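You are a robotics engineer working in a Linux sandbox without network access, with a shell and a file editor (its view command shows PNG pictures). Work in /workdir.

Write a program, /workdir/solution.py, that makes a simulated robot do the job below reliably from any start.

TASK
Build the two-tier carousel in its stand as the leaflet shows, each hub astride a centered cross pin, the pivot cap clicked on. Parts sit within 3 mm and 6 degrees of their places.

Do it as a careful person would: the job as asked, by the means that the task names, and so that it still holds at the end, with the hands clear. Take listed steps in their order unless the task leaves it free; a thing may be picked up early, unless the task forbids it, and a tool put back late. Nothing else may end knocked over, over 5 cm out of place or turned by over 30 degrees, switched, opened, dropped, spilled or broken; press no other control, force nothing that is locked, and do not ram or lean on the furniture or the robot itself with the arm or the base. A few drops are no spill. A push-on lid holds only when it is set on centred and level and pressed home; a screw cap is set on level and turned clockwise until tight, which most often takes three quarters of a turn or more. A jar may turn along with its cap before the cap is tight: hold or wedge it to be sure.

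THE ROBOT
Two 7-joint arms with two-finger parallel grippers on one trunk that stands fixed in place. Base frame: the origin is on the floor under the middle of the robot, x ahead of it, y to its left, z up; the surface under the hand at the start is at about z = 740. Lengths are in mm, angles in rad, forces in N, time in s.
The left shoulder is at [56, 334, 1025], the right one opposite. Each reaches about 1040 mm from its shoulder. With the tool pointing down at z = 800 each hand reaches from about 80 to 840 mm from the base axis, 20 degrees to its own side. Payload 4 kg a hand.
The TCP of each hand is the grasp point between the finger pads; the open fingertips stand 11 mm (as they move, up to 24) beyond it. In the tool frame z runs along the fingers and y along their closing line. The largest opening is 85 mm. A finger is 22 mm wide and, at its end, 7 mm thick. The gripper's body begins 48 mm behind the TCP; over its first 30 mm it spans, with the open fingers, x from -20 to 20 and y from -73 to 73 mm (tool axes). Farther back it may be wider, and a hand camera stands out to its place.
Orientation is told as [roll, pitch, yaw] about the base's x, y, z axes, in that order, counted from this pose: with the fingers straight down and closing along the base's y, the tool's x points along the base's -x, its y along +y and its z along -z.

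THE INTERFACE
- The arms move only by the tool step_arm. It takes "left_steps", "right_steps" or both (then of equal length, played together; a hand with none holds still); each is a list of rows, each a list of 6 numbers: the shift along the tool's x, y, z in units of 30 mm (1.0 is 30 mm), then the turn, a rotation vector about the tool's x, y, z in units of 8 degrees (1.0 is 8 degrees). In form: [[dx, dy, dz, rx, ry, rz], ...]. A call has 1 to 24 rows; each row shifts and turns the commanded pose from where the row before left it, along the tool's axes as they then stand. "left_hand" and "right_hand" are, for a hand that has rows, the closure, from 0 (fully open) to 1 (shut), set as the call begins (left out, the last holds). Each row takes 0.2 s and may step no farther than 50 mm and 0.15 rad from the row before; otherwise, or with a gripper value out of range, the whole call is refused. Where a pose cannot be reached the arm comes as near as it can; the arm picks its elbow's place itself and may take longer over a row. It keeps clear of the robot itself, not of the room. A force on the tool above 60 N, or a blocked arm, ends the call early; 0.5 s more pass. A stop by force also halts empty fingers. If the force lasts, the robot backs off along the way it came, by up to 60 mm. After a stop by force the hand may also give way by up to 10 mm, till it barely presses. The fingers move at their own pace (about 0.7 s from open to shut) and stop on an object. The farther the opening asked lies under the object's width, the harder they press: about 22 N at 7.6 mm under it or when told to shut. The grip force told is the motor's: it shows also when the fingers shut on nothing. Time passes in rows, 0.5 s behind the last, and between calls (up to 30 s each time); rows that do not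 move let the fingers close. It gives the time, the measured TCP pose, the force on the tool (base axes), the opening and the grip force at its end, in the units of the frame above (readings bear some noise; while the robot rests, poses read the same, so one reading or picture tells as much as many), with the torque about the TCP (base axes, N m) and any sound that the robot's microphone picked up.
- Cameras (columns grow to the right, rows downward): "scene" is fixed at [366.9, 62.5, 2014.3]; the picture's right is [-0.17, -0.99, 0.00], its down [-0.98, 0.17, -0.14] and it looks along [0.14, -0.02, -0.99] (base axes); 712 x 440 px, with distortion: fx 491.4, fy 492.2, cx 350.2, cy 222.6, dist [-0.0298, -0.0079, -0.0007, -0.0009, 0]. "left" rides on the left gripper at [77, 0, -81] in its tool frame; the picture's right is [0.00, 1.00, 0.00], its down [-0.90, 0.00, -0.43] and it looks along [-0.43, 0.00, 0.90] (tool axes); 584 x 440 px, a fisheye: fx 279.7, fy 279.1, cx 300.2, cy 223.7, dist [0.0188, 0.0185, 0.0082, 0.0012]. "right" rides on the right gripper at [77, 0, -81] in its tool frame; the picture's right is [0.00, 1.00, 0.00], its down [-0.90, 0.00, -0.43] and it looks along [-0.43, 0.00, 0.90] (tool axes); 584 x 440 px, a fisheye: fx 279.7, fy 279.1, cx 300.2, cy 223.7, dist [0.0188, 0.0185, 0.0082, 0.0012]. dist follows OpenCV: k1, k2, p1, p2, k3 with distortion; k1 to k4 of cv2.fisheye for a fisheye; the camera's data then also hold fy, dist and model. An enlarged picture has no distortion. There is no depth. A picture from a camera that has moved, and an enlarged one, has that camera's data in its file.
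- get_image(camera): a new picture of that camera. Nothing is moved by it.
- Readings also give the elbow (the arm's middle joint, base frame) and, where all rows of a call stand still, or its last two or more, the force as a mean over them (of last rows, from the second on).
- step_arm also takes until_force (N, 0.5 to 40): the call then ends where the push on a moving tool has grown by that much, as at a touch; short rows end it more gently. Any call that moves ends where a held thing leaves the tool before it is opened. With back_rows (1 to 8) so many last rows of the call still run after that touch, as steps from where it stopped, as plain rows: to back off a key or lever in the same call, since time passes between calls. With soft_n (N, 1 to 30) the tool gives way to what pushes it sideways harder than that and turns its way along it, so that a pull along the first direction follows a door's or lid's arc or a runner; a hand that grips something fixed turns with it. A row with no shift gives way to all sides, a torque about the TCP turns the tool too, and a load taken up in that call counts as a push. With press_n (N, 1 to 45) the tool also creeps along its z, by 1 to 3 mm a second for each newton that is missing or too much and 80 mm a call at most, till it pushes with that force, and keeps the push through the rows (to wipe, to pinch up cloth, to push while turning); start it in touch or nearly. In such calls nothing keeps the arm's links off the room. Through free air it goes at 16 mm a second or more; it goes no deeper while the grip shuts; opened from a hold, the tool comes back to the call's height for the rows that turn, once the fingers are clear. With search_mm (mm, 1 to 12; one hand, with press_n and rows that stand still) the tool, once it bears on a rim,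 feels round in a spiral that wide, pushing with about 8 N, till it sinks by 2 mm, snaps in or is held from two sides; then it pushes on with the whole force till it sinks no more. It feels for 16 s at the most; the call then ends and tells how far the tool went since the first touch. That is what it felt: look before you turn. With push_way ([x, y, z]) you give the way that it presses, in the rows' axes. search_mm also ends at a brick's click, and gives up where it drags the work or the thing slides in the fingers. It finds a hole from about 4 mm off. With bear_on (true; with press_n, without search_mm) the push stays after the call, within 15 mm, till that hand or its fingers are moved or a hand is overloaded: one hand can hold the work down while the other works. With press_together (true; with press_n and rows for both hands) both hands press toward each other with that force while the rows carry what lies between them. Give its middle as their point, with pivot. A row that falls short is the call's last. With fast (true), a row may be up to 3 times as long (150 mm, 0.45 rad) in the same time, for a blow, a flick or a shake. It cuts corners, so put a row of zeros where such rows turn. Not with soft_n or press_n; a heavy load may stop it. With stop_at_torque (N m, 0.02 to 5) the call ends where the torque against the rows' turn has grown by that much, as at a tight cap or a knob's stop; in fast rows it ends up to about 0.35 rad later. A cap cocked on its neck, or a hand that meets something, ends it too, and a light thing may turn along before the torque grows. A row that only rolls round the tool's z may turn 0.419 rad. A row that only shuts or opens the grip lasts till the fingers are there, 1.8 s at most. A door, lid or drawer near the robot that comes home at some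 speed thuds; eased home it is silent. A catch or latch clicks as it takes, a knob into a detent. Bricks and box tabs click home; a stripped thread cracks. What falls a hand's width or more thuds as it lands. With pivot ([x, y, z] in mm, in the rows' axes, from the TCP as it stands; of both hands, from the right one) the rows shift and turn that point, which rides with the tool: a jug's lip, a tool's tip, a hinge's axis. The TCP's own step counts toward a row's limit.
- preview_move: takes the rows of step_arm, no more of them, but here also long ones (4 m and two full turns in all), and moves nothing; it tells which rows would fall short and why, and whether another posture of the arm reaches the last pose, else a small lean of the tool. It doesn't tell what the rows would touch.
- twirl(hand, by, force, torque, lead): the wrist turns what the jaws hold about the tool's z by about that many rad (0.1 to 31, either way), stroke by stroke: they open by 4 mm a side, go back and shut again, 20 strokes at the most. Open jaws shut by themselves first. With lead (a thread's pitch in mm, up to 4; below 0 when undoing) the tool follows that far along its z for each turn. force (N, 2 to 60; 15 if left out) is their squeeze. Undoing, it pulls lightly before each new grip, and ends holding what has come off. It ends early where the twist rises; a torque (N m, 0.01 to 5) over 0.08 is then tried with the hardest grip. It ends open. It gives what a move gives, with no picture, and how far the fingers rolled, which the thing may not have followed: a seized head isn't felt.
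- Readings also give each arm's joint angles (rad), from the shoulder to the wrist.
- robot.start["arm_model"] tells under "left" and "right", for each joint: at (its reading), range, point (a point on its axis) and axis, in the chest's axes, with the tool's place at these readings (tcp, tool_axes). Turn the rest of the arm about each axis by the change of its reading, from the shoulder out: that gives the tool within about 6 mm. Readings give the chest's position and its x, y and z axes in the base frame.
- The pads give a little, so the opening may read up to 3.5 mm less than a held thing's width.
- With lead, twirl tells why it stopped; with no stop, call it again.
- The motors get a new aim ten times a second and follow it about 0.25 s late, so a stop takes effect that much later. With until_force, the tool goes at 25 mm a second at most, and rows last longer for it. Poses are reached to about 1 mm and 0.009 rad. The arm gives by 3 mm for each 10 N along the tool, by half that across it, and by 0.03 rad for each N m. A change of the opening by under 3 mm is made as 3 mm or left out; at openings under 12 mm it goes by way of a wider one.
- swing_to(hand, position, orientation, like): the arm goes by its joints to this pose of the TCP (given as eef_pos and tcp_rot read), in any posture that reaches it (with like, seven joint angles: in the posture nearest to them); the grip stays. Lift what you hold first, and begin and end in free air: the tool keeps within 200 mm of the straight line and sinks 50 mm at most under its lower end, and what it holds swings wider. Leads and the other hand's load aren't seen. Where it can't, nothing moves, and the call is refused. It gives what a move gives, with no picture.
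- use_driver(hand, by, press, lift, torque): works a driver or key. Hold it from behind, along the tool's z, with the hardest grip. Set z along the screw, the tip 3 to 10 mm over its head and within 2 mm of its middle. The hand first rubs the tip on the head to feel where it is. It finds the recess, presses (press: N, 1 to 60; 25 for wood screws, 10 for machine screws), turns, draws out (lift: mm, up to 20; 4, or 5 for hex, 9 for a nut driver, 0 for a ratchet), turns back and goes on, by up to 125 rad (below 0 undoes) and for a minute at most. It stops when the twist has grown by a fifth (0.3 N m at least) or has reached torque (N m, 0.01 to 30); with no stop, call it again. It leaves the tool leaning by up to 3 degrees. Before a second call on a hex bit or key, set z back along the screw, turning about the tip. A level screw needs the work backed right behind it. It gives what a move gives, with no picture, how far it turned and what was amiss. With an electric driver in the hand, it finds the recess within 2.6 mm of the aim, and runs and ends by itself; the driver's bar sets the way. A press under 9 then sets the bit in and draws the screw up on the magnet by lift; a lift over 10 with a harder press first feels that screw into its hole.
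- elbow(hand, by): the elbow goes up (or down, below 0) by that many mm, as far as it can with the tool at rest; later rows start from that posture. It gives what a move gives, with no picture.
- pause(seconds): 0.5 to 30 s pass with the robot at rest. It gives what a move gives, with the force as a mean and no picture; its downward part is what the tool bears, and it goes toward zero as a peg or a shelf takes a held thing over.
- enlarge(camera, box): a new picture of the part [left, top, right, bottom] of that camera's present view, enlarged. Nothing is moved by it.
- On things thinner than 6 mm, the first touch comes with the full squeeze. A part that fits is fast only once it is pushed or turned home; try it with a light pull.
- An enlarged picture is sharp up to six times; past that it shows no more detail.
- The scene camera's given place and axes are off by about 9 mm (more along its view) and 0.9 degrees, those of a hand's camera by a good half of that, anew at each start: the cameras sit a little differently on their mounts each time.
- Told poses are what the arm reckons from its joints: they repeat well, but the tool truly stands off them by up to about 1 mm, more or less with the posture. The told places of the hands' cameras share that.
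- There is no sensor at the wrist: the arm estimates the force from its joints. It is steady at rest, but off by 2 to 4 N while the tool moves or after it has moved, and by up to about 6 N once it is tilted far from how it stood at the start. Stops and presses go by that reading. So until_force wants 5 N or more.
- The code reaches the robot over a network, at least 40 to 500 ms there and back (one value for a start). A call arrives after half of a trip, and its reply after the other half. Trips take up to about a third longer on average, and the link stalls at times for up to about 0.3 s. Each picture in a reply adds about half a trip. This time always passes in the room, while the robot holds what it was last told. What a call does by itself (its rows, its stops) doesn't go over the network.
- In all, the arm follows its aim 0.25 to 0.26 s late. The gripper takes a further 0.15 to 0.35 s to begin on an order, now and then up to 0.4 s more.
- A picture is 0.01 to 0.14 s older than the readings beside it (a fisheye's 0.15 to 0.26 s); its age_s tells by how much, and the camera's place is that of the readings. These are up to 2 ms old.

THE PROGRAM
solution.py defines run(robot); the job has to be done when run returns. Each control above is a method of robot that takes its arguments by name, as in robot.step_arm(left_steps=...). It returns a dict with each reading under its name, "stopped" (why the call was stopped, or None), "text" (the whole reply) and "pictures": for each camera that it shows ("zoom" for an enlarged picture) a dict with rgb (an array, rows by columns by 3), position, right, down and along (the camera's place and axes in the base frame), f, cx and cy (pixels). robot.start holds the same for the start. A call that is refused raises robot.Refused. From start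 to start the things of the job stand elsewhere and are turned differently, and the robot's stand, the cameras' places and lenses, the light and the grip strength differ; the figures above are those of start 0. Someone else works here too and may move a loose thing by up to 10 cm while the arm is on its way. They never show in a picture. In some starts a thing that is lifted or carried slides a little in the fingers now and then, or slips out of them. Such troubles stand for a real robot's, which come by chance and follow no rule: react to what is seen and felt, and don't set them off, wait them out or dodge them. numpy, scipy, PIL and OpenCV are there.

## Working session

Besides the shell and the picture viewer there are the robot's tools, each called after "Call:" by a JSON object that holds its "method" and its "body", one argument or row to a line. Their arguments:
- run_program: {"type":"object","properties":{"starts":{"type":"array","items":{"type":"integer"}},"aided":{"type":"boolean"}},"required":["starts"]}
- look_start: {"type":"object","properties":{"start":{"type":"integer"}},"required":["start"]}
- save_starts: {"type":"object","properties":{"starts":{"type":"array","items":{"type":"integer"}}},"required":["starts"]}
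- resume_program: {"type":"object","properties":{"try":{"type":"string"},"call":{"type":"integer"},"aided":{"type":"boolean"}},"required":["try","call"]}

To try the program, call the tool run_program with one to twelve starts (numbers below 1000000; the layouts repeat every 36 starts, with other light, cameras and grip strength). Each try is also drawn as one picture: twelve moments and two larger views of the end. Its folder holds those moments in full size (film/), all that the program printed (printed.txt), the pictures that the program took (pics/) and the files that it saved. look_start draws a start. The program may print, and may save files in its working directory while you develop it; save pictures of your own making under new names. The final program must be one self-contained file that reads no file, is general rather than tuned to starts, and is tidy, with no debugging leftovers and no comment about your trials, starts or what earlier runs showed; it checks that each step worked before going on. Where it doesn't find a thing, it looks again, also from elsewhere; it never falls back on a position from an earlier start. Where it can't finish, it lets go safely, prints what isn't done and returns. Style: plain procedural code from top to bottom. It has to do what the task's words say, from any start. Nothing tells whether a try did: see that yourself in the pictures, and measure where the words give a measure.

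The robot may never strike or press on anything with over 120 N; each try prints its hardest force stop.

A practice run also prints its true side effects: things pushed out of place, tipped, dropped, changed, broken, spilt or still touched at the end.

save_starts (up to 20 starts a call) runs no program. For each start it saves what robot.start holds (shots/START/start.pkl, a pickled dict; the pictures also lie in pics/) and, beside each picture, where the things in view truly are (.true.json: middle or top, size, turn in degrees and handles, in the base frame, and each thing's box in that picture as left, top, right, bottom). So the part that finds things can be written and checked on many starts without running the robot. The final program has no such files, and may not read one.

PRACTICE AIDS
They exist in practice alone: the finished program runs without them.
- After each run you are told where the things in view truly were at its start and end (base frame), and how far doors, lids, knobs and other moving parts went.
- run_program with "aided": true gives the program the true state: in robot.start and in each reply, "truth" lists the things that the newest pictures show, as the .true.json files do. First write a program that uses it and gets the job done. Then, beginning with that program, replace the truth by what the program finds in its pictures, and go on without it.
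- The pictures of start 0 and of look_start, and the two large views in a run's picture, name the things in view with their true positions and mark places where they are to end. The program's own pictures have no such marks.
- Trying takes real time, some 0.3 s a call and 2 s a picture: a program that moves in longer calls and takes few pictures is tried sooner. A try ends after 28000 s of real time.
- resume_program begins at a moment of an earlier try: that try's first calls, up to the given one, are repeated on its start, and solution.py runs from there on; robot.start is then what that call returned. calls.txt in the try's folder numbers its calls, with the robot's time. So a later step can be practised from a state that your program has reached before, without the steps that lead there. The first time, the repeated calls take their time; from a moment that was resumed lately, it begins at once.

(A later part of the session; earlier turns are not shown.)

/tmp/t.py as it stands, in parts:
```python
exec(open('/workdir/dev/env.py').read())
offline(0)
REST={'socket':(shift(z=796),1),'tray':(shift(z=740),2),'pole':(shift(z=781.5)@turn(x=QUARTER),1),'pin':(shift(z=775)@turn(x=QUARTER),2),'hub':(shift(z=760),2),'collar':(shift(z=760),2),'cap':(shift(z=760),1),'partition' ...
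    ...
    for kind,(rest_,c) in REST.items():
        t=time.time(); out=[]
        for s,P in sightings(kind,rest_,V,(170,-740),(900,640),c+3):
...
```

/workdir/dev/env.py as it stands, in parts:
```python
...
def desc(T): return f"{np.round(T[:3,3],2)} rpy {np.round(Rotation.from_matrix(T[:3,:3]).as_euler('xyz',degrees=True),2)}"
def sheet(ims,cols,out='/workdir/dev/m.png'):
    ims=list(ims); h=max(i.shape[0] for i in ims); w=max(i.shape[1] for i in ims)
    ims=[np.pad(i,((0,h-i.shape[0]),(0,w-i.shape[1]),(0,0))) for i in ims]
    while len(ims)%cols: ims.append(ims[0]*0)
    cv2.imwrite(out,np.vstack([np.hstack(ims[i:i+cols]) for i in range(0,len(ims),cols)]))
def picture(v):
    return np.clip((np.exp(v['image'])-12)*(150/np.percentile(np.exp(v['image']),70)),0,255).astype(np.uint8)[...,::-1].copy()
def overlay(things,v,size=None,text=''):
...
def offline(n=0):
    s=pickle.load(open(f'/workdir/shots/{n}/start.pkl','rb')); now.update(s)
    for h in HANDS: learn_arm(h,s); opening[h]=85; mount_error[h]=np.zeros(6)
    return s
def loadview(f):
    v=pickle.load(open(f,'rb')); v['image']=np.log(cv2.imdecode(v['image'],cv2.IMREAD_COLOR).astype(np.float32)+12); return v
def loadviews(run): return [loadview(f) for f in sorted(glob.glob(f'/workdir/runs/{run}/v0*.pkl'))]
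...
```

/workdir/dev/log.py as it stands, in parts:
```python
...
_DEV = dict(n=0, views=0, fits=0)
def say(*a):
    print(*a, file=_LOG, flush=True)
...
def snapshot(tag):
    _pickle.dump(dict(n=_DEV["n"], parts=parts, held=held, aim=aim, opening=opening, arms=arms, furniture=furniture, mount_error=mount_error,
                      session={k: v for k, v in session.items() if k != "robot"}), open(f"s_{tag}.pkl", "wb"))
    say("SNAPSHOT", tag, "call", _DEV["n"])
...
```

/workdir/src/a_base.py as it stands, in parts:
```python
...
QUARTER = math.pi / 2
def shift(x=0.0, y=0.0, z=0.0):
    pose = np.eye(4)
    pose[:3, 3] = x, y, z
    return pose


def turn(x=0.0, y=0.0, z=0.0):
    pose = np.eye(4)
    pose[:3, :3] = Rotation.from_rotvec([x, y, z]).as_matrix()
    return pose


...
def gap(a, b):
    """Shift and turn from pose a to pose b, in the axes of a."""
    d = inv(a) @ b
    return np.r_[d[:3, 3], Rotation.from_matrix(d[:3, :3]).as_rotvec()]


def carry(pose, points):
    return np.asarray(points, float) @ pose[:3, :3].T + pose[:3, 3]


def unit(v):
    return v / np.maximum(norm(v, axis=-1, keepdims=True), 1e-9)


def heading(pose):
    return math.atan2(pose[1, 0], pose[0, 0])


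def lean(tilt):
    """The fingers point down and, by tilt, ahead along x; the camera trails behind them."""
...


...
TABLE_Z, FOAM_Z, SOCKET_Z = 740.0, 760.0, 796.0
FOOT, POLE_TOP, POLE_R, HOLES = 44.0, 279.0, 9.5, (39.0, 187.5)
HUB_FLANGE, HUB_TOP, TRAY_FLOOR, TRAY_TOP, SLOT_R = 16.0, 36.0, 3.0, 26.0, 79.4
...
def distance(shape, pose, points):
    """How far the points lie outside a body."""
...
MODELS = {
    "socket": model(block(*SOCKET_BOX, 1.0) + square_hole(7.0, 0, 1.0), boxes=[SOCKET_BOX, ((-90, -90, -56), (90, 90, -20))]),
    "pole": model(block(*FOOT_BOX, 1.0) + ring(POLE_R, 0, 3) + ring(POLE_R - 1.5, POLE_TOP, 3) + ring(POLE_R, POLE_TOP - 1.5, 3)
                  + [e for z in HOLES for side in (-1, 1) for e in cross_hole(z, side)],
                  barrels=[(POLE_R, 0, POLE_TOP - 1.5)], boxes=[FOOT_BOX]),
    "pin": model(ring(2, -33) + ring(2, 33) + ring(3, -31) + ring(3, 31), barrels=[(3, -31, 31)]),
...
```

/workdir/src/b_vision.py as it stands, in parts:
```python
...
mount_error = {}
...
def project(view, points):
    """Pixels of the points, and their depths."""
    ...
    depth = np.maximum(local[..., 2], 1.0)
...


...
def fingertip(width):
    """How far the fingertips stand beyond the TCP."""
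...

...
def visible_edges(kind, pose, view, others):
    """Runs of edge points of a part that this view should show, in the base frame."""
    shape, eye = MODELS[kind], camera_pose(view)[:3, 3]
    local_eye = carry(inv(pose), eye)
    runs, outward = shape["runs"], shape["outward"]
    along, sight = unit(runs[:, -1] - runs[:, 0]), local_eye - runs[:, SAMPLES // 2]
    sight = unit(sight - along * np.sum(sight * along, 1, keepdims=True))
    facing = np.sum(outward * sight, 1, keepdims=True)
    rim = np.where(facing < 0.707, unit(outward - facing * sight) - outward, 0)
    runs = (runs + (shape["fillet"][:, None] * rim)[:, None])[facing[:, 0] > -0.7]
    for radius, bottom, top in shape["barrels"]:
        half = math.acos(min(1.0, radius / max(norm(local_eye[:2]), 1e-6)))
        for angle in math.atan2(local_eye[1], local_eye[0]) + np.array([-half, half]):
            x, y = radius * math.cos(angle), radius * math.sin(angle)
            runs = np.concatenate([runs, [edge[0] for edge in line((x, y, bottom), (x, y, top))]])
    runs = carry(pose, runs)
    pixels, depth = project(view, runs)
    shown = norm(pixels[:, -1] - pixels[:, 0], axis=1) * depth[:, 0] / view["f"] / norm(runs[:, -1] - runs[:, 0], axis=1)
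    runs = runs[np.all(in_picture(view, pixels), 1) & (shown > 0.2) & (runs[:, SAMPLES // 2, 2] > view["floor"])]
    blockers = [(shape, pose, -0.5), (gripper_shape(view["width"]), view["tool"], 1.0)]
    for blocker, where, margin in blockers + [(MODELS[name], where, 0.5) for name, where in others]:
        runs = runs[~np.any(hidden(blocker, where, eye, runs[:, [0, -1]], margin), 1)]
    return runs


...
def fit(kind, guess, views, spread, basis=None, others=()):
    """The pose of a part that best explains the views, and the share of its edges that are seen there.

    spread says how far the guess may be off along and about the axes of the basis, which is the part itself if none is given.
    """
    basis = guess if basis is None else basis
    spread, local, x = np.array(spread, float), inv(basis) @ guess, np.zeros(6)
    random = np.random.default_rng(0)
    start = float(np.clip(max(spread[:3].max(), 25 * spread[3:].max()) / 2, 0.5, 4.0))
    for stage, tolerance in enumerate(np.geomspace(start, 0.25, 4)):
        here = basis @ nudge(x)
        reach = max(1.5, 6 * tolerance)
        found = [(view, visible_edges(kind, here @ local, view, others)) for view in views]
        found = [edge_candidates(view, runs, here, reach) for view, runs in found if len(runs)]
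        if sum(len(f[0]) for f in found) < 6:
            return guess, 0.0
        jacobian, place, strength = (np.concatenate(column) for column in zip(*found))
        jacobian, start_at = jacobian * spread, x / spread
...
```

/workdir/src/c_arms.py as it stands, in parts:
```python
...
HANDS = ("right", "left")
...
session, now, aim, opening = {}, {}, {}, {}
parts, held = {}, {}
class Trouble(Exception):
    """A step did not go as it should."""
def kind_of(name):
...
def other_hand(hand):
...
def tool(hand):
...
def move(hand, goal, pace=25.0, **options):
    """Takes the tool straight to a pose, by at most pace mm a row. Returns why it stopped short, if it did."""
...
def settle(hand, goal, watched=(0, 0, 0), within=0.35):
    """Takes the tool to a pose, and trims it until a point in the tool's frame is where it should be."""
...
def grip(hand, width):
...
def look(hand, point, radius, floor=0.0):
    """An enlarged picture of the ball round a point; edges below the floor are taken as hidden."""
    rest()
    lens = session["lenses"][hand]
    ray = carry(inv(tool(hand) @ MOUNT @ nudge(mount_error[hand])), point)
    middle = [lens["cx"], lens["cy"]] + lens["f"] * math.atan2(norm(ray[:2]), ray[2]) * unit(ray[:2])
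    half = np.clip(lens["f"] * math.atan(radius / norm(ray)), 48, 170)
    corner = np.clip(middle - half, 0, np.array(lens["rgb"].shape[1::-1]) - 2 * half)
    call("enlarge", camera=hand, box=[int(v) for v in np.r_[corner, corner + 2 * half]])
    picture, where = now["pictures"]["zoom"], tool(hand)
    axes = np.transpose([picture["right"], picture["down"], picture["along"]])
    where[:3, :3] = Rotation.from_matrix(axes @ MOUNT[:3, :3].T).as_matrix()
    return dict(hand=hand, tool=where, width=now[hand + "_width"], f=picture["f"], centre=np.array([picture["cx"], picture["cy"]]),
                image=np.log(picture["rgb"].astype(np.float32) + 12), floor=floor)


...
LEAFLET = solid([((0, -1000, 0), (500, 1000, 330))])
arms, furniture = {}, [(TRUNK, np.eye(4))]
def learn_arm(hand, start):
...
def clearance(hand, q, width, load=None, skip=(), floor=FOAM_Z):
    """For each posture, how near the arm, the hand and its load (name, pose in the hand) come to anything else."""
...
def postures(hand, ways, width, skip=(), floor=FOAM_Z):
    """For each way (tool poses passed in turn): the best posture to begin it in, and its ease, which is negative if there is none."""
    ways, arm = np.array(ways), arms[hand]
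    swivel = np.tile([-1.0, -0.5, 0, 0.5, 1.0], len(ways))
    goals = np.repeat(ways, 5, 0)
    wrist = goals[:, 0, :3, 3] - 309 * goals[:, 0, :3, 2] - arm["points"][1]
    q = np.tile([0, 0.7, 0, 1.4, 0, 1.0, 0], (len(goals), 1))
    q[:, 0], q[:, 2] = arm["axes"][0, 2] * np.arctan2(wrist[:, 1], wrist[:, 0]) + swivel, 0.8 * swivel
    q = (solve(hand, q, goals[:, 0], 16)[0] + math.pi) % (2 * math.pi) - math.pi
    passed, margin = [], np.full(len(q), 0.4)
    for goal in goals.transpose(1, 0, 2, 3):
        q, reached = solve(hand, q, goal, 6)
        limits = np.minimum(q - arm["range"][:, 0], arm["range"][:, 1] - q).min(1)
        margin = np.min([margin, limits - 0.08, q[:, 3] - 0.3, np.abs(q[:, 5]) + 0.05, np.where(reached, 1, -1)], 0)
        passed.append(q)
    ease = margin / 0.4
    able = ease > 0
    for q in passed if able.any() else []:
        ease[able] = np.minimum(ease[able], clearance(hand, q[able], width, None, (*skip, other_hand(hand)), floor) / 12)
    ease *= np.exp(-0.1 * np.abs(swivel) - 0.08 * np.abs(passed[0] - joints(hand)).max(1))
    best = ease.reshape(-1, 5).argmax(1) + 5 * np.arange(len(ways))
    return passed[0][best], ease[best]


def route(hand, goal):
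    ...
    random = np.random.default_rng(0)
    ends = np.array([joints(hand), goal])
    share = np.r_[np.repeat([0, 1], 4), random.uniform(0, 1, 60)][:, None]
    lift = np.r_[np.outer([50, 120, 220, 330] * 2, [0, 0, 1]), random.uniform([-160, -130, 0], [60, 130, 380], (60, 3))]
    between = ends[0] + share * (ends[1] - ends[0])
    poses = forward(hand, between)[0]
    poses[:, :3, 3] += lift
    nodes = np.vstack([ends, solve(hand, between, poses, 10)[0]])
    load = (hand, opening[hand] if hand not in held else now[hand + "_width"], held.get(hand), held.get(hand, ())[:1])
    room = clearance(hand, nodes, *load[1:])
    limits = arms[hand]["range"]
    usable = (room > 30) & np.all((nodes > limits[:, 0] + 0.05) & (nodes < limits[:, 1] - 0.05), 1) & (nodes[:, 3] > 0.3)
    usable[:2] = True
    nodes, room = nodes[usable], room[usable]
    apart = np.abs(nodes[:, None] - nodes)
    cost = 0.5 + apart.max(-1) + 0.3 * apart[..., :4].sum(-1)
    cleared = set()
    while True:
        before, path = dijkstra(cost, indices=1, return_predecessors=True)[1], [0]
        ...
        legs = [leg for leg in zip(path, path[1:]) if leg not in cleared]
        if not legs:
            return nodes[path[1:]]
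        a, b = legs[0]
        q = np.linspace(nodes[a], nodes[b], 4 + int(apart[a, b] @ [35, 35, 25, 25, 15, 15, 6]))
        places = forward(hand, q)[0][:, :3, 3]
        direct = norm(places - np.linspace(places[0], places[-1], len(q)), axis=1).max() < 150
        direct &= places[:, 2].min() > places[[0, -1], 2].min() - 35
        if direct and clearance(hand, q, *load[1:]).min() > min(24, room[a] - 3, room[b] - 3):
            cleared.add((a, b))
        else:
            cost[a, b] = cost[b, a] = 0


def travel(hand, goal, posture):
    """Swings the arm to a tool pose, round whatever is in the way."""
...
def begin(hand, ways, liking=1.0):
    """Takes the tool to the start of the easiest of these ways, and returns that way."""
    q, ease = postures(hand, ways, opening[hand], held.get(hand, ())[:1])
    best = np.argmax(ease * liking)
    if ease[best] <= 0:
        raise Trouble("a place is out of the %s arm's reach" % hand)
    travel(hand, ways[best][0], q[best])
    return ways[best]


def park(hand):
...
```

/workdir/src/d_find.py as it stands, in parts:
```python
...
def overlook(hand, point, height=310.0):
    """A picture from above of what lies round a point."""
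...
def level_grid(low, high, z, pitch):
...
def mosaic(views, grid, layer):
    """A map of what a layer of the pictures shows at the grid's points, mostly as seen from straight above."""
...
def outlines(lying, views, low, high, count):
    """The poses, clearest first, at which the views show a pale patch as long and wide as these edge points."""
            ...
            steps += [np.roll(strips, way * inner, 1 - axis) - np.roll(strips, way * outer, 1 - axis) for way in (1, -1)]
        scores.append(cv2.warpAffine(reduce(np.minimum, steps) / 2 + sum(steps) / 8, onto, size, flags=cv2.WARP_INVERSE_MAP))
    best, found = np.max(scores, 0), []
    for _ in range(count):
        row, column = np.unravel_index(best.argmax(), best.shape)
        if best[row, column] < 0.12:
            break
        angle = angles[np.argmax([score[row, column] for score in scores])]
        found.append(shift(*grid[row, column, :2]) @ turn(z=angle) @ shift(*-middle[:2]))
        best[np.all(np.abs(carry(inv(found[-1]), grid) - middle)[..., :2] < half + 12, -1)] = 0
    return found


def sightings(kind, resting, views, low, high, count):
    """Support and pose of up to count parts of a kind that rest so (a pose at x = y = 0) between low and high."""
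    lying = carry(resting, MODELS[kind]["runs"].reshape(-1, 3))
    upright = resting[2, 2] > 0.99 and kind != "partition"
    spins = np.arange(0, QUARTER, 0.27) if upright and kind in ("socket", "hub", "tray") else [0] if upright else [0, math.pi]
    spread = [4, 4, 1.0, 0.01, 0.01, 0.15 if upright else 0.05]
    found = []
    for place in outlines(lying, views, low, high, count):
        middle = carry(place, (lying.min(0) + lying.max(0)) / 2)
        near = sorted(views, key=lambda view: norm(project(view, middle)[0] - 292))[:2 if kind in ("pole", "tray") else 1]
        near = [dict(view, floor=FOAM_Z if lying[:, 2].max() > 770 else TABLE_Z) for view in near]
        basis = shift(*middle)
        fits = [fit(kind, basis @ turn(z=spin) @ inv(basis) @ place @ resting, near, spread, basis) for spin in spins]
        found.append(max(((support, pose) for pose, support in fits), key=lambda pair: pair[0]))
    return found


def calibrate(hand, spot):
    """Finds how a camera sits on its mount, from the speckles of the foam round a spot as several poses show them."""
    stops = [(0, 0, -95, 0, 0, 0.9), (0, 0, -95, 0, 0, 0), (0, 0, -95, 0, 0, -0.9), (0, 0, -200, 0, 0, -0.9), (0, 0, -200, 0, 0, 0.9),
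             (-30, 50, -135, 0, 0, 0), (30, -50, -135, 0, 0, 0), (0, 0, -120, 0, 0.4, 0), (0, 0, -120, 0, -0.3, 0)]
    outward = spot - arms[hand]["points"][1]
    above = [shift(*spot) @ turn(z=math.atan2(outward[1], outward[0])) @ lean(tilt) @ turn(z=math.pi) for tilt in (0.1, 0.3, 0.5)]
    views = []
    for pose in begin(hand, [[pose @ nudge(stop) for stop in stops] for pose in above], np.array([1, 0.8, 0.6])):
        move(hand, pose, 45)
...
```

```bash
cd /workdir && python3 - <<'EOF'
s=open('/workdir/src/b_vision.py').read()
s=s.replace('''    start = float(np.clip(max(spread[:3].max(), 25 * spread[3:].max()) / 2, 0.5, 4.0))
    for stage, tolerance in enumerate(np.geomspace(start, 0.25, 4)):''','''    finest = max(0.25, 0.6 * min(project(view, guess[:3, 3])[1] / view["f"] for view in views))
    start = float(np.clip(max(spread[:3].max(), 25 * spread[3:].max()) / 2, 2 * finest, 4.0))
    for stage, tolerance in enumerate(np.geomspace(start, finest, 4)):''')
open('/workdir/src/b_vision.py','w').write(s)
s=open('/workdir/src/d_find.py').read()
s=s.replace("        found.append(shift(*grid[row, column, :2]) @ turn(z=angle) @ shift(*-middle[:2]))\n","        found.append(shift(*grid[row, column, :2]) @ turn(z=angle) @ shift(*-middle[:2])); SC.append(best[row,column])\n")
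open('/tmp/d_find.py','w').write(s)
EOF
sed -i 's#^offline(0)#offline(0); SC=[]; exec(open("/tmp/d_find.py").read())#; s#t=time.time(); out=\[\]#t=time.time(); out=[]; SC.clear()#; s#out.append(.%.2f%s.%(s,#out.append("%.2f|"%SC[len(out)]+"%.2f%s"%(s,#; s#c+3#c+2#' /tmp/t.py && python3 /tmp/t.py 8 6 11 13 2 | cut -c1-190
```

```text
start 8 foam [array([ 647, -361,  760]), array([638, 128, 760])] [np.float32(0.8), np.float32(0.69)]
   socket 1.6s 0.82|0.72*3/-0 0.31|0.42@544,-472 0.30|0.39@546,-393
   tray 6.0s 0.59|0.38*4/-0 0.55|0.48*8/0 0.21|0.10@338,625 0.14|0.12@888,-109
   pole 2.8s 0.40|0.57*3/0 0.26|0.13@232,-250 0.25|0.14@245,-37
   pin 1.4s 0.40|0.53*4/0 0.38|0.36*5/-3 0.33|0.38@644,189 0.33|0.35@643,69
   hub 2.0s 0.58|0.57*5/0 0.56|0.50*5/1 0.47|0.25@329,-165 0.42|0.49@579,-469
   collar 1.0s 0.49|0.46@572,-393 0.46|0.38@574,-317 0.44|0.68*4/-40 0.43|0.22@327,-166
   cap 0.9s 0.56|0.33@664,284 0.50|0.35@629,33 0.50|0.63@648,-640
   partition 2.7s 0.80|0.77*10/-0 0.77|0.68*7/-0 0.76|0.70*8/0 0.72|0.78*7/0 0.72|0.73@611,41 0.68|0.74*8/-0 0.62|0.75*7/-0 0.60|0.72*6/0 0.34|0.30@644,-593 0.31|0.33@538,-593
start 6 foam [array([ 785, -349,  760]), array([764, 389, 760])] [np.float32(0.81), np.float32(0.67)]
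   socket 1.6s 0.77|0.61*9/0 0.33|0.37@833,-412 0.31|0.29@845,-342
   tray 6.9s 0.56|0.47*5/-0 0.39|0.35*4/-0 0.16|0.17@721,-194 0.16|0.10@191,-10
   pole 2.6s 0.39|0.49*3/-0 0.24|0.20@677,473 0.21|0.15@633,-87
   pin 1.3s 0.39|0.40*5/-0 0.39|0.43@813,412 0.36|0.44*5/0 0.35|0.43@800,374
   hub 2.1s 0.54|0.56*5/-0 0.48|0.45@755,-317 0.46|0.24@523,4 0.42|0.51*6/1
   collar 0.9s 0.50|0.42@764,-96 0.50|0.43@764,-171 0.45|0.59@756,-314 0.43|0.58*3/-44
   cap 0.9s 0.52|0.53@834,-407 0.51|0.31@832,271 0.50|0.30@523,23
   partition 2.5s 0.88|0.74*2/-0 0.88|0.79*7/0 0.84|0.80*7/0 0.83|0.79*8/0 0.82|0.66*5/0 0.78|0.74@778,231 0.74|0.73*6/0 0.48|0.71*6/0 0.35|0.38@845,-112 0.33|0.36@774,-357
start 11 foam [array([ 710, -451,  760]), array([755, 320, 760])] [np.float32(0.81), np.float32(0.44)]
   socket 1.4s 0.96|0.49*4/4 0.34|0.32@783,378 0.32|0.32@692,131
   tray 6.2s 0.48|0.41*3/-1 0.45|0.32*4/0 0.16|0.14@722,246 0.13|0.10@344,187
   pole 2.4s 0.47|0.38*3/1 0.28|0.13@358,78 0.27|0.15@346,-87
   pin 1.3s 0.40|0.50*2/-1 0.37|0.33@699,212 0.35|0.50*4/1 0.33|0.26@780,381
   hub 1.9s 0.57|0.47@699,-421 0.56|0.51*5/-0 0.51|0.54*3/-0 0.48|0.36@701,-352
   collar 0.9s 0.52|0.45@698,-419 0.52|0.46@700,-273 0.47|0.40@704,-198 0.44|0.44*2/-40
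   cap 0.8s 0.63|0.21@463,8 0.56|0.58@773,-516 0.48|0.20@483,-27
   partition 2.2s 0.80|0.73*2/-1 0.78|0.70*2/-1 0.77|0.88@714,134 0.75|0.64*2/-1 0.74|0.52*4/-1 0.73|0.72*2/-1 0.56|0.63*4/-1 0.40|0.71*1/-1 0.39|0.36@701,-308 0.37|0.40@786,-212
start 13 foam [array([ 764, -424,  760]), array([752, 374, 760])] [np.float32(0.8), np.float32(0.67)]
   socket 1.2s 0.86|0.53*8/0 0.36|0.31@714,-403 0.33|0.32@829,-394
   tray 5.7s 0.51|0.38*8/1 0.49|0.31*8/-0 0.16|0.13@184,-20 0.14|0.14@344,248
   pole 3.4s 0.52|0.44*8/0 0.32|0.25@673,296 0.26|0.21@666,327
   pin 1.5s 0.41|0.47*10/1 0.39|0.42*5/0 0.37|0.37@805,443 0.37|0.43@804,192
   hub 2.4s 0.61|0.25@493,-58 0.61|0.48@736,-394 0.60|0.66*8/1 0.58|0.63*8/0
   collar 1.3s 0.57|0.63@736,-391 0.54|0.49@721,-249 0.54|0.53@713,-174 0.54|0.23@493,-50
   cap 1.1s 0.67|0.20@506,-47 0.61|0.19@478,-62 0.59|0.56@827,-480
   partition 3.2s 0.86|0.77@773,189 0.85|0.81*5/-1 0.84|0.78*11/-0 0.83|0.88*10/-0 0.79|0.80*9/-0 0.73|0.64*14/-0 0.56|0.74*6/-0 0.38|0.45@818,-385 0.38|0.45@807,-174 0.34|0.38*16/-23
start 2 foam [array([ 668, -301,  760]), array([638, 161, 760])] [np.float32(0.8), np.float32(0.67)]
   socket 1.8s 0.75|0.57*6/0 0.36|0.21@481,591 0.31|0.33@632,90
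   tray 7.4s 0.54|0.27*1/1 0.41|0.34*6/0 0.18|0.09@330,631 0.17|0.12@882,13
   pole 3.3s 0.38|0.55*6/-0 0.27|0.27@381,595 0.25|0.26@724,80
   pin 1.9s 0.34|0.34*11/0 0.33|0.49@591,123 0.32|0.50@591,159 0.30|0.35@590,88
   hub 2.4s 0.58|0.53*6/-0 0.58|0.53*5/-1 0.48|0.26@358,-95 0.46|0.38@591,-400
   collar 1.2s 0.50|0.33@597,-257 0.44|0.58*4/-39 0.44|0.26@360,-81 0.42|0.61@581,-471
   cap 1.0s 0.54|0.23@525,601 0.50|0.25@217,178 0.49|0.36@663,270
   partition 3.2s 0.77|0.74*5/0 0.77|0.69*3/0 0.77|0.74@618,89 0.76|0.76*5/-0 0.76|0.69*7/0 0.75|0.78*6/0 0.74|0.71*6/-0 0.74|0.67*3/0 0.33|0.36@655,-532 0.31|0.30*18/23
```

```bash
cd /workdir && python3 - <<'EOF'
s=open('/workdir/src/d_find.py').read()
old=s[s.index("def sightings"):s.index("def calibrate")]
new='''def sightings(kinds, resting, floor, views, low, high, count):
    """Up to count parts, of these like-sized kinds, that rest so (a pose at x = y = 0) between low and high and are not yet known.

    Each is told as its pose and its support for each of the kinds.
    """
    lying = carry(resting, MODELS[kinds[0]]["runs"].reshape(-1, 3))
    lying = lying[lying[:, 2] > floor - 1]
    found = []
    for place in outlines(lying, views, low, high, count + 12):
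        middle = shift(*carry(place, (lying.min(0) + lying.max(0)) / 2))
        if len(found) == count or any(distance(MODELS[kind_of(name)], pose, middle[:3, 3]) < 6 for name, pose in parts.items()):
            continue
        near = sorted(views, key=lambda view: norm(project(view, middle[:3, 3])[0] - 292))
        near = [dict(view, floor=floor) for view in near[:2]]
        fits = {}
        for kind in kinds:
            square = resting[2, 2] > 0.99 and kind in ("socket", "hub", "tray")
            spins = np.arange(0, QUARTER, 0.27) if square else (0,) if resting[2, 2] > 0.99 else (0, math.pi)
            guesses = [middle @ turn(z=spin) @ inv(middle) @ place @ resting for spin in spins]
            spread = [4, 4, 0.7, 0.005, 0.005, 0.15 if square else 0.04]
            best = max((fit(kind, guess, near[:1], spread, middle) for guess in guesses), key=lambda result: result[1])[0]
            fits[kind] = fit(kind, best, near, np.multiply(spread, 0.5), middle)
        if max(support for _, support in fits.values()) > 0.3:
            found.append(fits)
    return found


'''
s=s.replace(old,new)
s+='''

TABLE_LOW, TABLE_HIGH = (170, -760), (900, 660)
SURVEY = {"left": ((400, 330), (720, 140), (720, 400)), "right": ((400, -130), (400, -480), (720, -480), (720, -150))}
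LYING = turn(x=QUARTER)
STOCK = {"tray": (2, shift(z=TABLE_Z), TABLE_Z), "socket": (1, shift(z=SOCKET_Z), SOCKET_Z - 20),
         "pole": (1, shift(z=781.5) @ LYING, FOAM_Z), "partition": (8, shift(z=771), FOAM_Z),
         "hub": (2, shift(z=FOAM_Z), FOAM_Z), "collar": (2, shift(z=FOAM_Z), FOAM_Z),
         "pin": (2, shift(z=775) @ LYING, FOAM_Z), "cap": (1, shift(z=FOAM_Z), FOAM_Z)}


def survey():
    """Looks the table over, calibrates both cameras on the foam mats and notes where the parts are."""
    views = []
    for hand, side in (("left", 1), ("right", -1)):
        park(other_hand(hand))
        own = [overlook(hand, np.array([x, y, FOAM_Z])) for x, y in SURVEY[hand]]
        grid = level_grid(TABLE_LOW, TABLE_HIGH, FOAM_Z, 3)
        foam = cv2.blur(mosaic(own, grid, speckle), (31, 61)) * (side * grid[..., 1] > 0)
        spot = grid[foam > 0.75 * foam.max()].mean(0)
        furniture[1:] = [(LEAFLET, shift(spot[0] + 85, 0, TABLE_Z) @ turn(y=0.47))]
        calibrate(hand, spot)
        views += own + [overlook(hand, spot, 280)]
    for kind, (count, resting, floor) in STOCK.items():
        if kind == "hub":
            discs = sightings(("hub", "collar"), resting, floor, views, TABLE_LOW, TABLE_HIGH, 4)
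            discs.sort(key=lambda fits: fits["collar"][1] - fits["hub"][1])
        found = discs[:2] if kind == "hub" else discs[2:] if kind == "collar" else \\
            sightings((kind,), resting, floor, views, TABLE_LOW, TABLE_HIGH, count)
        poses = sorted((fits[kind][0] for fits in found), key=lambda pose: pose[0, 3] if kind == "pin" else -pose[1, 3])
        for number, pose in enumerate(poses, 1):
            parts[kind if count == 1 else "%s %d" % (kind, number)] = pose
    across = math.atan2(parts["pole"][0, 2], -parts["pole"][1, 2])
    for name in ("hub 1", "hub 2"):
        parts[name] = parts[name] @ turn(z=QUARTER * round((across - heading(parts[name])) / QUARTER))
'''
open('/workdir/src/d_find.py','w').write(s)

s=open('/workdir/src/c_arms.py').read()
s=s.replace('''    ease = margin / 0.4
    able = ease > 0
    for q in passed if able.any() else []:
        ease[able] = np.minimum(ease[able], clearance(hand, q[able], width, None, (*skip, other_hand(hand)), floor) / 12)
''','''    ease = np.maximum(margin / 0.4, 0)
    if ease.any():
        room = np.min([clearance(hand, q[ease > 0], width, None, (*skip, other_hand(hand)), floor) for q in passed], 0)
        ease[ease > 0] *= np.clip(room / 15, 0, 1) ** 0.5
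''')
s=s.replace("and its ease, which is negative if there is none","and its ease, 0 if there is none")
s=s.replace('''    load = (hand, opening[hand] if hand not in held else now[hand + "_width"], held.get(hand), held.get(hand, ())[:1])
    room = clearance(hand, nodes, *load[1:])
''','''    room = clearance(hand, nodes, opening[hand], held.get(hand))
''')
s=s.replace("clearance(hand, q, *load[1:]).min()","clearance(hand, q, opening[hand], held.get(hand)).min()")
s=s.replace("postures(hand, ways, opening[hand], held.get(hand, ())[:1])","postures(hand, ways, opening[hand])")
s=s.replace('''                image=np.log(picture["rgb"].astype(np.float32) + 12), floor=floor)''','''                image=np.log(picture["rgb"].astype(np.float32) + 12), floor=floor,
                load=[(kind_of(held[hand][0]), where @ held[hand][1])] if hand in held else [])''')
open('/workdir/src/c_arms.py','w').write(s)
s=open('/workdir/src/b_vision.py').read()
s=s.replace("for name, where in others]","for name, where in [*others, *view[\"load\"]]]")
open('/workdir/src/b_vision.py','w').write(s)
EOF
cat > src/e_handle.py <<'EOF'
# ---------------------------------------------------------------- handling the parts

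LEAN = math.radians(42)
WIDTHS = dict(pole=19.0, pin=6.0, hub=30.0, tray=61.4, partition=5.0, collar=32.0, cap=27.0)
ALONG_PIN = np.array([[0, 1, 0, 0], [0, 0, 1, 0], [1, 0, 0, 0], [0, 0, 0, 1.0]])
HOVER, FIRST_PUSH, SECOND_PUSH = 55.0, 21.0, 21.5
FOCUS = dict(socket=((0, 0, -5), 45), pole=((0, 0, 15), 85), pin=((0, 0, 0), 48), hub=((0, 0, 18), 48), tray=((0, 0, 12), 65),
             partition=((0, 0, 10), 80), collar=((0, 0, 9), 45), cap=((0, 0, 15), 35))


def jaw_room(kind):
    return WIDTHS[kind] + (16 if kind in ("partition", "pin") else 20)


def spins(count):
    return [turn(z=2 * math.pi * k / count) for k in range(count)]


def grasps(kind):
    """The tool poses, in the part's frame, by which it can be held, each with a liking for it."""
    def pinch(x, z, tilt=LEAN):
        return shift(x, 0, z) @ lean(tilt) @ shift(-11 * np.sign(tilt), 0, -fingertip(WIDTHS[kind]))

    if kind == "pole":
        return [(turn(z=roll - QUARTER) @ pinch(-3.6, 95, tilt), 1 - abs(roll))
                for roll in (0, 0.2, -0.2, 0.4, -0.4) for tilt in (0.785, 0.68)]
    if kind == "pin":
        return [(end @ turn(z=roll) @ ALONG_PIN @ pinch(-7, -8.5), 1 - abs(roll))
                for end in (np.eye(4), turn(y=math.pi)) for roll in (0, 0.2, -0.2, 0.35, -0.35)]
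    if kind == "partition":
        return [(spin @ pinch(x - 5 * np.sign(tilt), 5, tilt), (1 - abs(x) / 100) * (1 - 0.3 * abs(tilt)))
                for spin in spins(2) for x in (0, 25, -25) for tilt in (0, 0.25, -0.25, 0.5, -0.5, 0.72, -0.72)]
    count, x, z = dict(hub=(4, -0.2, 17.5), tray=(4, -1.3, 5.4), collar=(24, 0, 5.2), cap=(24, 0, 2.7))[kind]
    return [(spin @ pinch(x, z), 1.0) for spin in spins(count)]


def site(name):
    """Where a part belongs: the part that takes it, its possible poses on that, and the distances from there at which it
    meets that part and at which it has to be fed in."""
    kind, number = kind_of(name), int((name.split() + [1])[1]) - 1
    hole = HOLES[number // 4 if kind == "partition" else number]
    if kind == "pole":
        return "socket", spins(4), FOOT, FOOT
    if kind == "pin":
        rolls = (0, 0.35, -0.35, 0.7, -0.7)
        ends = [shift(z=hole) @ spin @ turn(x=roll) @ inv(ALONG_PIN) @ end for spin in spins(2) for roll in rolls
                for end in (np.eye(4), turn(y=math.pi))]
        return "pole", ends, FIRST_PUSH + SECOND_PUSH, FIRST_PUSH + SECOND_PUSH
    if kind == "partition":
        slot = turn(z=(0, 2, 1, 3)[number % 4] * QUARTER) @ shift(SLOT_R, 0, TRAY_FLOOR + 25)
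        return "tray %d" % (number // 4 + 1), [slot @ spin for spin in spins(2)], TRAY_TOP - TRAY_FLOOR, TRAY_TOP - TRAY_FLOOR
    if kind == "tray":
        hub = inv(parts["pole"]) @ parts["hub %d" % (number + 1)]
        seat = shift(*carry(hub, (0, 0, HUB_FLANGE))) @ turn(z=heading(hub))
        return "pole", [seat @ spin for spin in spins(4)], POLE_TOP - seat[2, 3], HUB_TOP - HUB_FLANGE
    height, count = dict(hub=(hole - 3.2, 2), collar=(hole - 3.2 + HUB_FLANGE + TRAY_FLOOR + 50, 24), cap=(POLE_TOP - 7, 24))[kind]
    return "pole", [shift(z=height) @ spin for spin in spins(count)], POLE_TOP - height, POLE_TOP - height


def withdrawn(kind, seat, in_hand, back):
    """The tool's pose while the part that it holds is still that far from its seat."""
    away = np.sign(inv(in_hand)[2, 3]) if kind == "pin" else 1
    return seat @ shift(z=away * back) @ inv(in_hand)


def placing_way(kind, seat, in_hand, length):
    last = SECOND_PUSH if kind == "pin" else 0
    way = [withdrawn(kind, seat, in_hand, back) for back in np.linspace(length + 22, last, 2 + int(length / 70))]
    return way + [way[-1] @ shift(z=-50)]


def choose(name):
    """The hand and the grasp that best serve both for taking a part and for fitting it, and the posture above the part."""
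    kind, (base, seats, length, _) = kind_of(name), site(name)
    options, best = grasps(kind), (0, None, None, None)
    for hand in HANDS:
        ways = [[shift(z=HOVER) @ parts[name] @ grasp, parts[name] @ grasp] for grasp, _ in options]
        q, ease = postures(hand, ways, jaw_room(kind), (name,), floor_under(name))
        ease *= [liking for _, liking in options]
        able = [k for k in np.argsort(-ease)[:max(3, 90 // len(seats))] if ease[k] > 0]
        if able:
            ways = [placing_way(kind, parts[base] @ seat, inv(options[k][0]), length) for k in able for seat in seats]
            both = ease[able] * postures(hand, ways, jaw_room(kind), (name,))[1].reshape(len(able), -1).max(1)
            both *= 1.0 if hand == session.get("hand") else 0.7
            if both.max() > best[0]:
                k = able[both.argmax()]
                best = (both.max(), hand, options[k][0], q[k])
    if not best[0]:
        raise Trouble("neither hand can take the %s to its place" % name)
    return best[1:]


def floor_under(name):
    return STOCK[kind_of(name)][2]


def measure(name, views, spread, basis=None):
    """Refits a part to the views, and returns its support. A fit with little support is not taken over."""
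    others = [(kind_of(other), pose) for other, pose in parts.items()
              if other != name and distance(MODELS[kind_of(other)], pose, carry(views[0]["tool"], (40, 0, -20))) < 150]
    pose, support = fit(kind_of(name), parts[name], views, spread, basis, others)
    if support > 0.25:
        parts[name] = pose
    return support


def measure_load(hand, views):
    """Refits the held part in the hand, and returns its support."""
    name, in_hand = held[hand]
    views = [dict(view, tool=np.eye(4), floor=-1000, load=[]) for view in views]
    pad = shift(z=fingertip(WIDTHS[kind_of(name)]) - 10)
    pose, support = fit(kind_of(name), in_hand, views, [2, 0.4, 2, 0.008, 0.03, 0.008], pad)
    if support > 0.25:
        held[hand] = (name, pose)
    return support


def stereo(hand, point, radius, floor=0.0, base=30.0):
    """Two pictures of a point, from left and right of where the tool is."""
    middle, views = aim[hand], []
    for side in (base, -base):
        move(hand, middle @ shift(y=side))
        views.append(look(hand, point, radius, floor))
    return views


def focus(name):
    point, radius = FOCUS[kind_of(name)]
    return carry(parts[name], point), radius


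def fetch(name):
    """Picks a part up, and returns the hand that holds it."""
    kind = kind_of(name)
    hand, grasp, posture = choose(name)
    session["hand"] = hand
    park(other_hand(hand))
    if abs(opening[hand] - jaw_room(kind)) > 1:
        grip(hand, jaw_room(kind))
    travel(hand, shift(z=HOVER) @ parts[name] @ grasp, posture)
    upright = shift(*focus(name)[0])
    tilt = 0.04 if kind in ("partition", "pole") else 0.004
    if measure(name, stereo(hand, *focus(name), floor_under(name)), [3, 3, 1, tilt, tilt, 0.04], upright) < 0.25:
        raise Trouble("the %s is not where it was" % name)
    move(hand, shift(z=HOVER - 10) @ parts[name] @ grasp)
    if move(hand, shift(z=3) @ parts[name] @ grasp, 5, until_force=8):
        raise Trouble("the fingers met something at the %s" % name)
    settle(hand, parts[name] @ grasp, within=0.6)
    if measure(name, [look(hand, *focus(name), floor_under(name))], [0.7, 0.7, 0.5, 0.004, 0.004, 0.005], upright) < 0.25:
        raise Trouble("the %s is not between the fingers" % name)
    offset = gap(tool(hand), parts[name] @ grasp)
    grip(hand, max(0.0, WIDTHS[kind] - 10))
    if not -4.5 < now[hand + "_width"] - WIDTHS[kind] < 1.5:
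        raise Trouble("the fingers missed the %s" % name)
    opening[hand] = WIDTHS[kind]
    held[hand] = (name, shift(offset[0], 0, offset[2]) @ inv(grasp))
    del parts[name]
    if move(hand, shift(z=25) @ aim[hand], 4, until_force=15) or move(hand, shift(z=HOVER) @ aim[hand], 15):
        raise Trouble("the %s did not come up freely" % name)
    return hand


def feed(hand, goal, pace, force):
    """Moves on till the goal or a touch, and returns how far short of the goal the tool is."""
    way = unit(goal[:3, 3] - aim[hand][:3, 3])
    move(hand, goal, pace, until_force=force)
    return way @ (goal[:3, 3] - tool(hand)[:3, 3])


def release(hand):
    name, in_hand = held.pop(hand)
    parts[name] = tool(hand) @ in_hand
    grip(hand, jaw_room(kind_of(name)))


POLE_PLAY, TRAY_PLAY = [1.0, 1.0, 0.5, 0.01, 0.01, 0.04], [2, 2, 1.5, 0.02, 0.02, 0.03]


def mount(hand):
    """Takes the held part to its place, lines it up by sight, feeds it in and lets it go."""
    name = held[hand][0]
    kind, (base, seats, length, mouth) = kind_of(name), site(name)
    ways = [placing_way(kind, parts[base] @ seat, held[hand][1], length) for seat in seats]
    chosen = begin(hand, ways)
    seat = seats[[way is chosen for way in ways].index(True)]

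    def at(back):
        return withdrawn(kind, parts[base] @ seat, held[hand][1], back)

    point = carry(at(length + 10) @ held[hand][1], (0, 0, dict(pole=0, pin=0, partition=-10, tray=15).get(kind, 5)))
    views = stereo(hand, point, dict(pole=75, partition=120, tray=65).get(kind, 50))
    measure_load(hand, views)
    if kind != "tray":
        measure(base, views, dict(socket=[3, 3, 1, 0.003, 0.003, 0.03], pole=POLE_PLAY, tray=TRAY_PLAY)[kind_of(base)])
    move(hand, at(length + 12))
    if mouth < length:
        feed(hand, at(mouth + 12), 5, 10)
    tip = carry(inv(at(0)), carry(parts[base] @ seat, (0, 0, -FOOT if kind == "pole" else 0)))
    settle(hand, at(mouth + 2.5), tip)
    short = feed(hand, at(mouth - 5), 1.2, 7)
    if short > 1.5:
        raise Trouble("the %s did not go in" % name)
    last = SECOND_PUSH if kind == "pin" else 0
    if mouth - 5 > last + 8:
        short = feed(hand, at(last + 8), 5, 10)
    short = feed(hand, at(last + (1 if kind == "partition" else 0)), 1.5, 7)
    release(hand)
    if kind == "pin":
        way = at_pin = None
    move(hand, aim[hand] @ shift(z=-50))
    measure(name, stereo(hand, *focus(name)), [1.5, 1.5, 2, 0.02, 0.02, 0.03])
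    return gap(parts[base] @ seat, parts[name])


def connect(robot):
    now.update(robot.start)
    session.update({"robot": robot, "at rest": True, "lenses": robot.start["pictures"]})
    for hand in HANDS:
        learn_arm(hand, robot.start)
        aim[hand], opening[hand], mount_error[hand] = tool(hand), 85.0, np.zeros(6)
EOF
cat >> dev/log.py <<'EOF'
_fit = fit
def fit(kind, guess, views, spread, basis=None, others=()):
    t = _time.time(); pose, support = _fit(kind, guess, views, spread, basis, others)
    if _DEV.get("fitlog", True):
        _DEV["fits"] += 1; ids = [v.get("id") for v in views]; inhand = np.allclose(views[0]["tool"], np.eye(4))
        b = guess if basis is None else basis
        say(f"   fit{_DEV['fits']} {kind}{' INHAND' if inhand else ''} v{ids} s={support:.2f} d={np.round(gap(b, pose @ inv(guess) @ b) * [1,1,1,57.3,57.3,57.3], 2)} {desc(pose)} {_time.time()-t:.1f}s")
        _pickle.dump(dict(kind=kind, guess=guess, pose=pose, ids=ids, spread=spread, basis=basis, others=others, inhand=inhand, support=support, floor=views[0]["floor"], mount=dict(mount_error)), open(f"f{_DEV['fits']:04d}.pkl", "wb"))
    return pose, support
_survey = survey
def survey():
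    _DEV["fitlog"] = False; t = _time.time(); _survey(); _DEV["fitlog"] = True
    say("survey took", round(_time.time() - t), "mount", {h: np.round(m * [1,1,1,57.3,57.3,57.3], 2) for h, m in mount_error.items()})
    for n, p in parts.items(): say("   ", n, desc(p))
    snapshot("survey")
EOF
cat > dev/r_a.py <<'EOF'
def run(robot):
    connect(robot)
    survey()
    h = fetch("pole"); snapshot("pole_held")
    say("RESULT", mount(h)); snapshot("pole")
    h = fetch("pin 1"); snapshot("pin1_held")
    say("RESULT", mount(h)); snapshot("pin1")
EOF
sed -i "s/v\['image'\]=np.log(cv2.imdecode/v.setdefault('load',[]); v['image']=np.log(cv2.imdecode/" dev/env.py
cat >> dev/env.py <<'EOF'
def loadfit(run,n,also=()):
    f=pickle.load(open(f'/workdir/runs/{run}/f{n:04d}.pkl','rb')); mount_error.update(f['mount'])
    vs=[dict(loadview(f'/workdir/runs/{run}/v{i:04d}.pkl'),floor=f['floor']) for i in f['ids']]
    if f['inhand']: vs=[dict(v,tool=np.eye(4),load=[]) for v in vs]
    f['views']=vs; return f
EOF
cat > dev/fits.py <<'EOF'
"""fits.py run size n1 n2 ... : overlays of the logged fits (n.k = only view k)"""
exec(open('/workdir/dev/env.py').read())
run,size=sys.argv[1],int(sys.argv[2]); ims=[]
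for a in sys.argv[3:]:
    if a[0]=='v': ims.append(overlay([],loadview(f'/workdir/runs/{run}/v{int(a[1:]):04d}.pkl'),size,a)); continue
    n,_,k=a.partition('.'); f=loadfit(run,int(n))
    for v in (f['views'] if not k else [f['views'][int(k)]]): ims.append(overlay([(f['kind'],f['pose'],f['others'])],v,size,f"fit{n} {f['kind']} v{v['id']} {f['support']:.2f}"))
sheet(ims,min(len(ims),max(1,1760//size)))
EOF
cat > /tmp/t.py <<'EOF'
exec(open('/workdir/dev/env.py').read())
offline(0)
for n in (8,6,13,11):
    views=loadviews(f'010_start{n}'); parts.clear(); t=time.time()
    src=open('/workdir/src/d_find.py').read(); body=src[src.index("    for kind, (count, resting, floor) in STOCK.items():"):]
    exec("if 1:\n"+body)
    print(n,round(time.time()-t),{k:np.round(p[:2,3]).astype(int).tolist() for k,p in parts.items()})
    furniture[1:]=[(LEAFLET, shift(parts['pole'][0,3]+35, 0, TABLE_Z) @ turn(y=0.47))]
    for name in ('pole','pin 1','hub 1','tray 1','partition 1','partition 2','partition 3','partition 4','collar 1','pin 2','hub 2','tray 2','partition 5','partition 6','partition 7','partition 8','collar 2','cap'):
        if name not in parts: continue
        t=time.time()
        try: h,g,q=choose(name); session['hand']=h; print('   ',name,h,q,'%.1fs'%(time.time()-t))
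        except Trouble as e: print('   ',e)
        b,seats,_,_=site(name); parts[name]=parts[b]@seats[0]
EOF
python3 /tmp/t.py
```

```text
8 19 {'tray 1': [341, 207], 'tray 2': [358, -422], 'socket': [331, -158], 'pole': [664, -324], 'partition 1': [620, 293], 'partition 2': [618, 257], 'partition 3': [617, 221], 'partition 4': [615, 184], 'partition 5': [608, 152], 'partition 6': [614, 113], 'partition 7': [612, 77], 'partition 8': [613, 41], 'hub 1': [580, -321], 'hub 2': [577, -396], 'collar 1': [575, -470], 'collar 2': [571, -543], 'pin 1': [545, -616], 'pin 2': [585, -618], 'cap': [649, -641]}
    pole right [-0.62  1.2  -0.33  0.77 -0.4   1.54  2.06] 0.3s
    pin 1 right [-0.05  0.8   0.13  1.65  0.9   0.86  0.99] 1.0s
    neither hand can take the hub 1 to its place
    neither hand can take the tray 1 to its place
    partition 1 left [ 0.07  0.77  0.01  1.35 -0.01  1.03 -0.02] 1.3s
    partition 2 left [ 0.13  0.77  0.01  1.34 -0.01  1.03 -0.09] 1.3s
    partition 3 left [ 0.2   0.78  0.01  1.32 -0.01  1.04 -0.15] 1.6s
    partition 4 left [ 0.26  0.79  0.02  1.29 -0.01  1.06 -0.21] 1.8s
    neither hand can take the collar 1 to its place
    pin 2 right [-0.05  0.85  0.13  1.51  0.85  0.91  1.08] 1.0s
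    neither hand can take the hub 2 to its place
    neither hand can take the tray 2 to its place
    partition 5 right [ 0.84  1.07  0.13  0.72  0.08  1.18 -0.85] 1.7s
    partition 6 right [ 0.73  1.   -0.06  0.88  0.26  1.09  2.26] 1.6s
    partition 7 right [ 0.68  0.93 -0.07  1.03  0.27  1.01  2.27] 2.0s
    partition 8 right [ 0.55  1.04 -0.12  0.78  0.1   1.33  2.47] 1.8s
    collar 2 right [0.08 0.8  0.13 1.65 0.89 0.87 0.97] 0.9s
    cap right [-0.12  0.85  0.16  1.55  1.03  0.59  1.27] 0.8s
6 22 {'tray 1': [514, 455], 'tray 2': [500, -366], 'socket': [514, -1], 'pole': [840, -92], 'partition 1': [779, 483], 'partition 2': [780, 447], 'partition 3': [780, 411], 'partition 4': [780, 375], 'partition 5': [781, 339], 'partition 6': [780, 303], 'partition 7': [781, 267], 'partition 8': [781, 231], 'hub 1': [757, -99], 'hub 2': [757, -171], 'collar 1': [757, -243], 'collar 2': [757, -314], 'pin 1': [732, -386], 'pin 2': [771, -385], 'cap': [834, -409]}
    pole right [-0.27  1.3  -0.48  0.64 -0.44  1.08  2.09] 0.1s
    pin 1 right [0.28 1.21 0.14 0.68 0.59 1.46 1.23] 0.8s
    neither hand can take the hub 1 to its place
    neither hand can take the tray 1 to its place
    partition 1 left [-0.25  0.95 -0.02  0.98 -0.05  0.96  0.26] 0.7s
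    partition 2 left [-0.24  0.85 -0.06  1.31 -0.11  0.49  0.28] 0.7s
    partition 3 left [-0.17  0.84 -0.04  1.34 -0.07  0.47  0.2 ] 0.9s
    partition 4 left [ 0.03  1.16  0.44  0.54 -0.41  1.49 -2.95] 0.8s
    neither hand can take the collar 1 to its place
    pin 2 right [0.29 1.19 0.15 0.75 0.64 1.3  1.05] 0.7s
    neither hand can take the hub 2 to its place
    neither hand can take the tray 2 to its place
    partition 5 left [-0.01  0.97  0.01  0.94 -0.02  0.98  0.02] 0.5s
    partition 6 left [ 0.05  0.97  0.02  0.94 -0.01  0.98 -0.04] 0.9s
    partition 7 left [ 0.11  0.98  0.03  0.92  0.    0.99 -0.1 ] 0.6s
    partition 8 left [ 0.16  0.99  0.04  0.89  0.01  1.01 -0.16] 0.5s
    collar 2 right [0.34 0.85 0.16 1.53 1.07 0.46 1.39] 0.7s
    cap right [0.19 1.1  0.12 0.93 0.72 0.88 1.62] 0.7s
13 34 {'tray 1': [476, -369], 'socket': [805, -135], 'pole': [799, -164], 'partition 1': [772, 441], 'partition 2': [771, 408], 'partition 3': [769, 367], 'partition 4': [773, 338], 'partition 5': [770, 293], 'partition 6': [767, 264], 'partition 7': [769, 227], 'partition 8': [769, 190], 'hub 1': [721, -246], 'hub 2': [736, -394], 'collar 1': [729, -320], 'pin 1': [715, -467], 'pin 2': [755, -463], 'cap': [827, -480]}
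    pole right [-0.36  1.34 -0.45  0.53 -0.44  1.31  2.21] 0.1s
    pin 1 right [0.18 1.05 0.13 1.05 0.69 1.16 1.24] 0.4s
    neither hand can take the hub 1 to its place
    neither hand can take the tray 1 to its place
    neither hand can take the partition 1 to its place
    neither hand can take the partition 2 to its place
    partition 3 left [ 0.21  0.8   0.47  1.69  1.43 -0.34  1.6 ] 0.4s
    neither hand can take the partition 4 to its place
    neither hand can take the collar 1 to its place
    pin 2 right [0.17 1.15 0.14 0.81 0.64 1.26 1.34] 0.3s
    neither hand can take the hub 2 to its placeTraceback (most recent call last):
  File "/tmp/t.py", line 12, in <module>
    try: h,g,q=choose(name); session['hand']=h; print('   ',name,h,q,'%.1fs'%(time.time()-t))
               ~~~~~~^^^^^^
  File "/workdir/src/e_handle.py", line 82, in choose
    ways = [placing_way(kind, parts[base] @ seat, inv(options[k][0]), length) for k in able for seat in seats]
                              ~~~~~^^^^^^
KeyError: 'tray 2'
```

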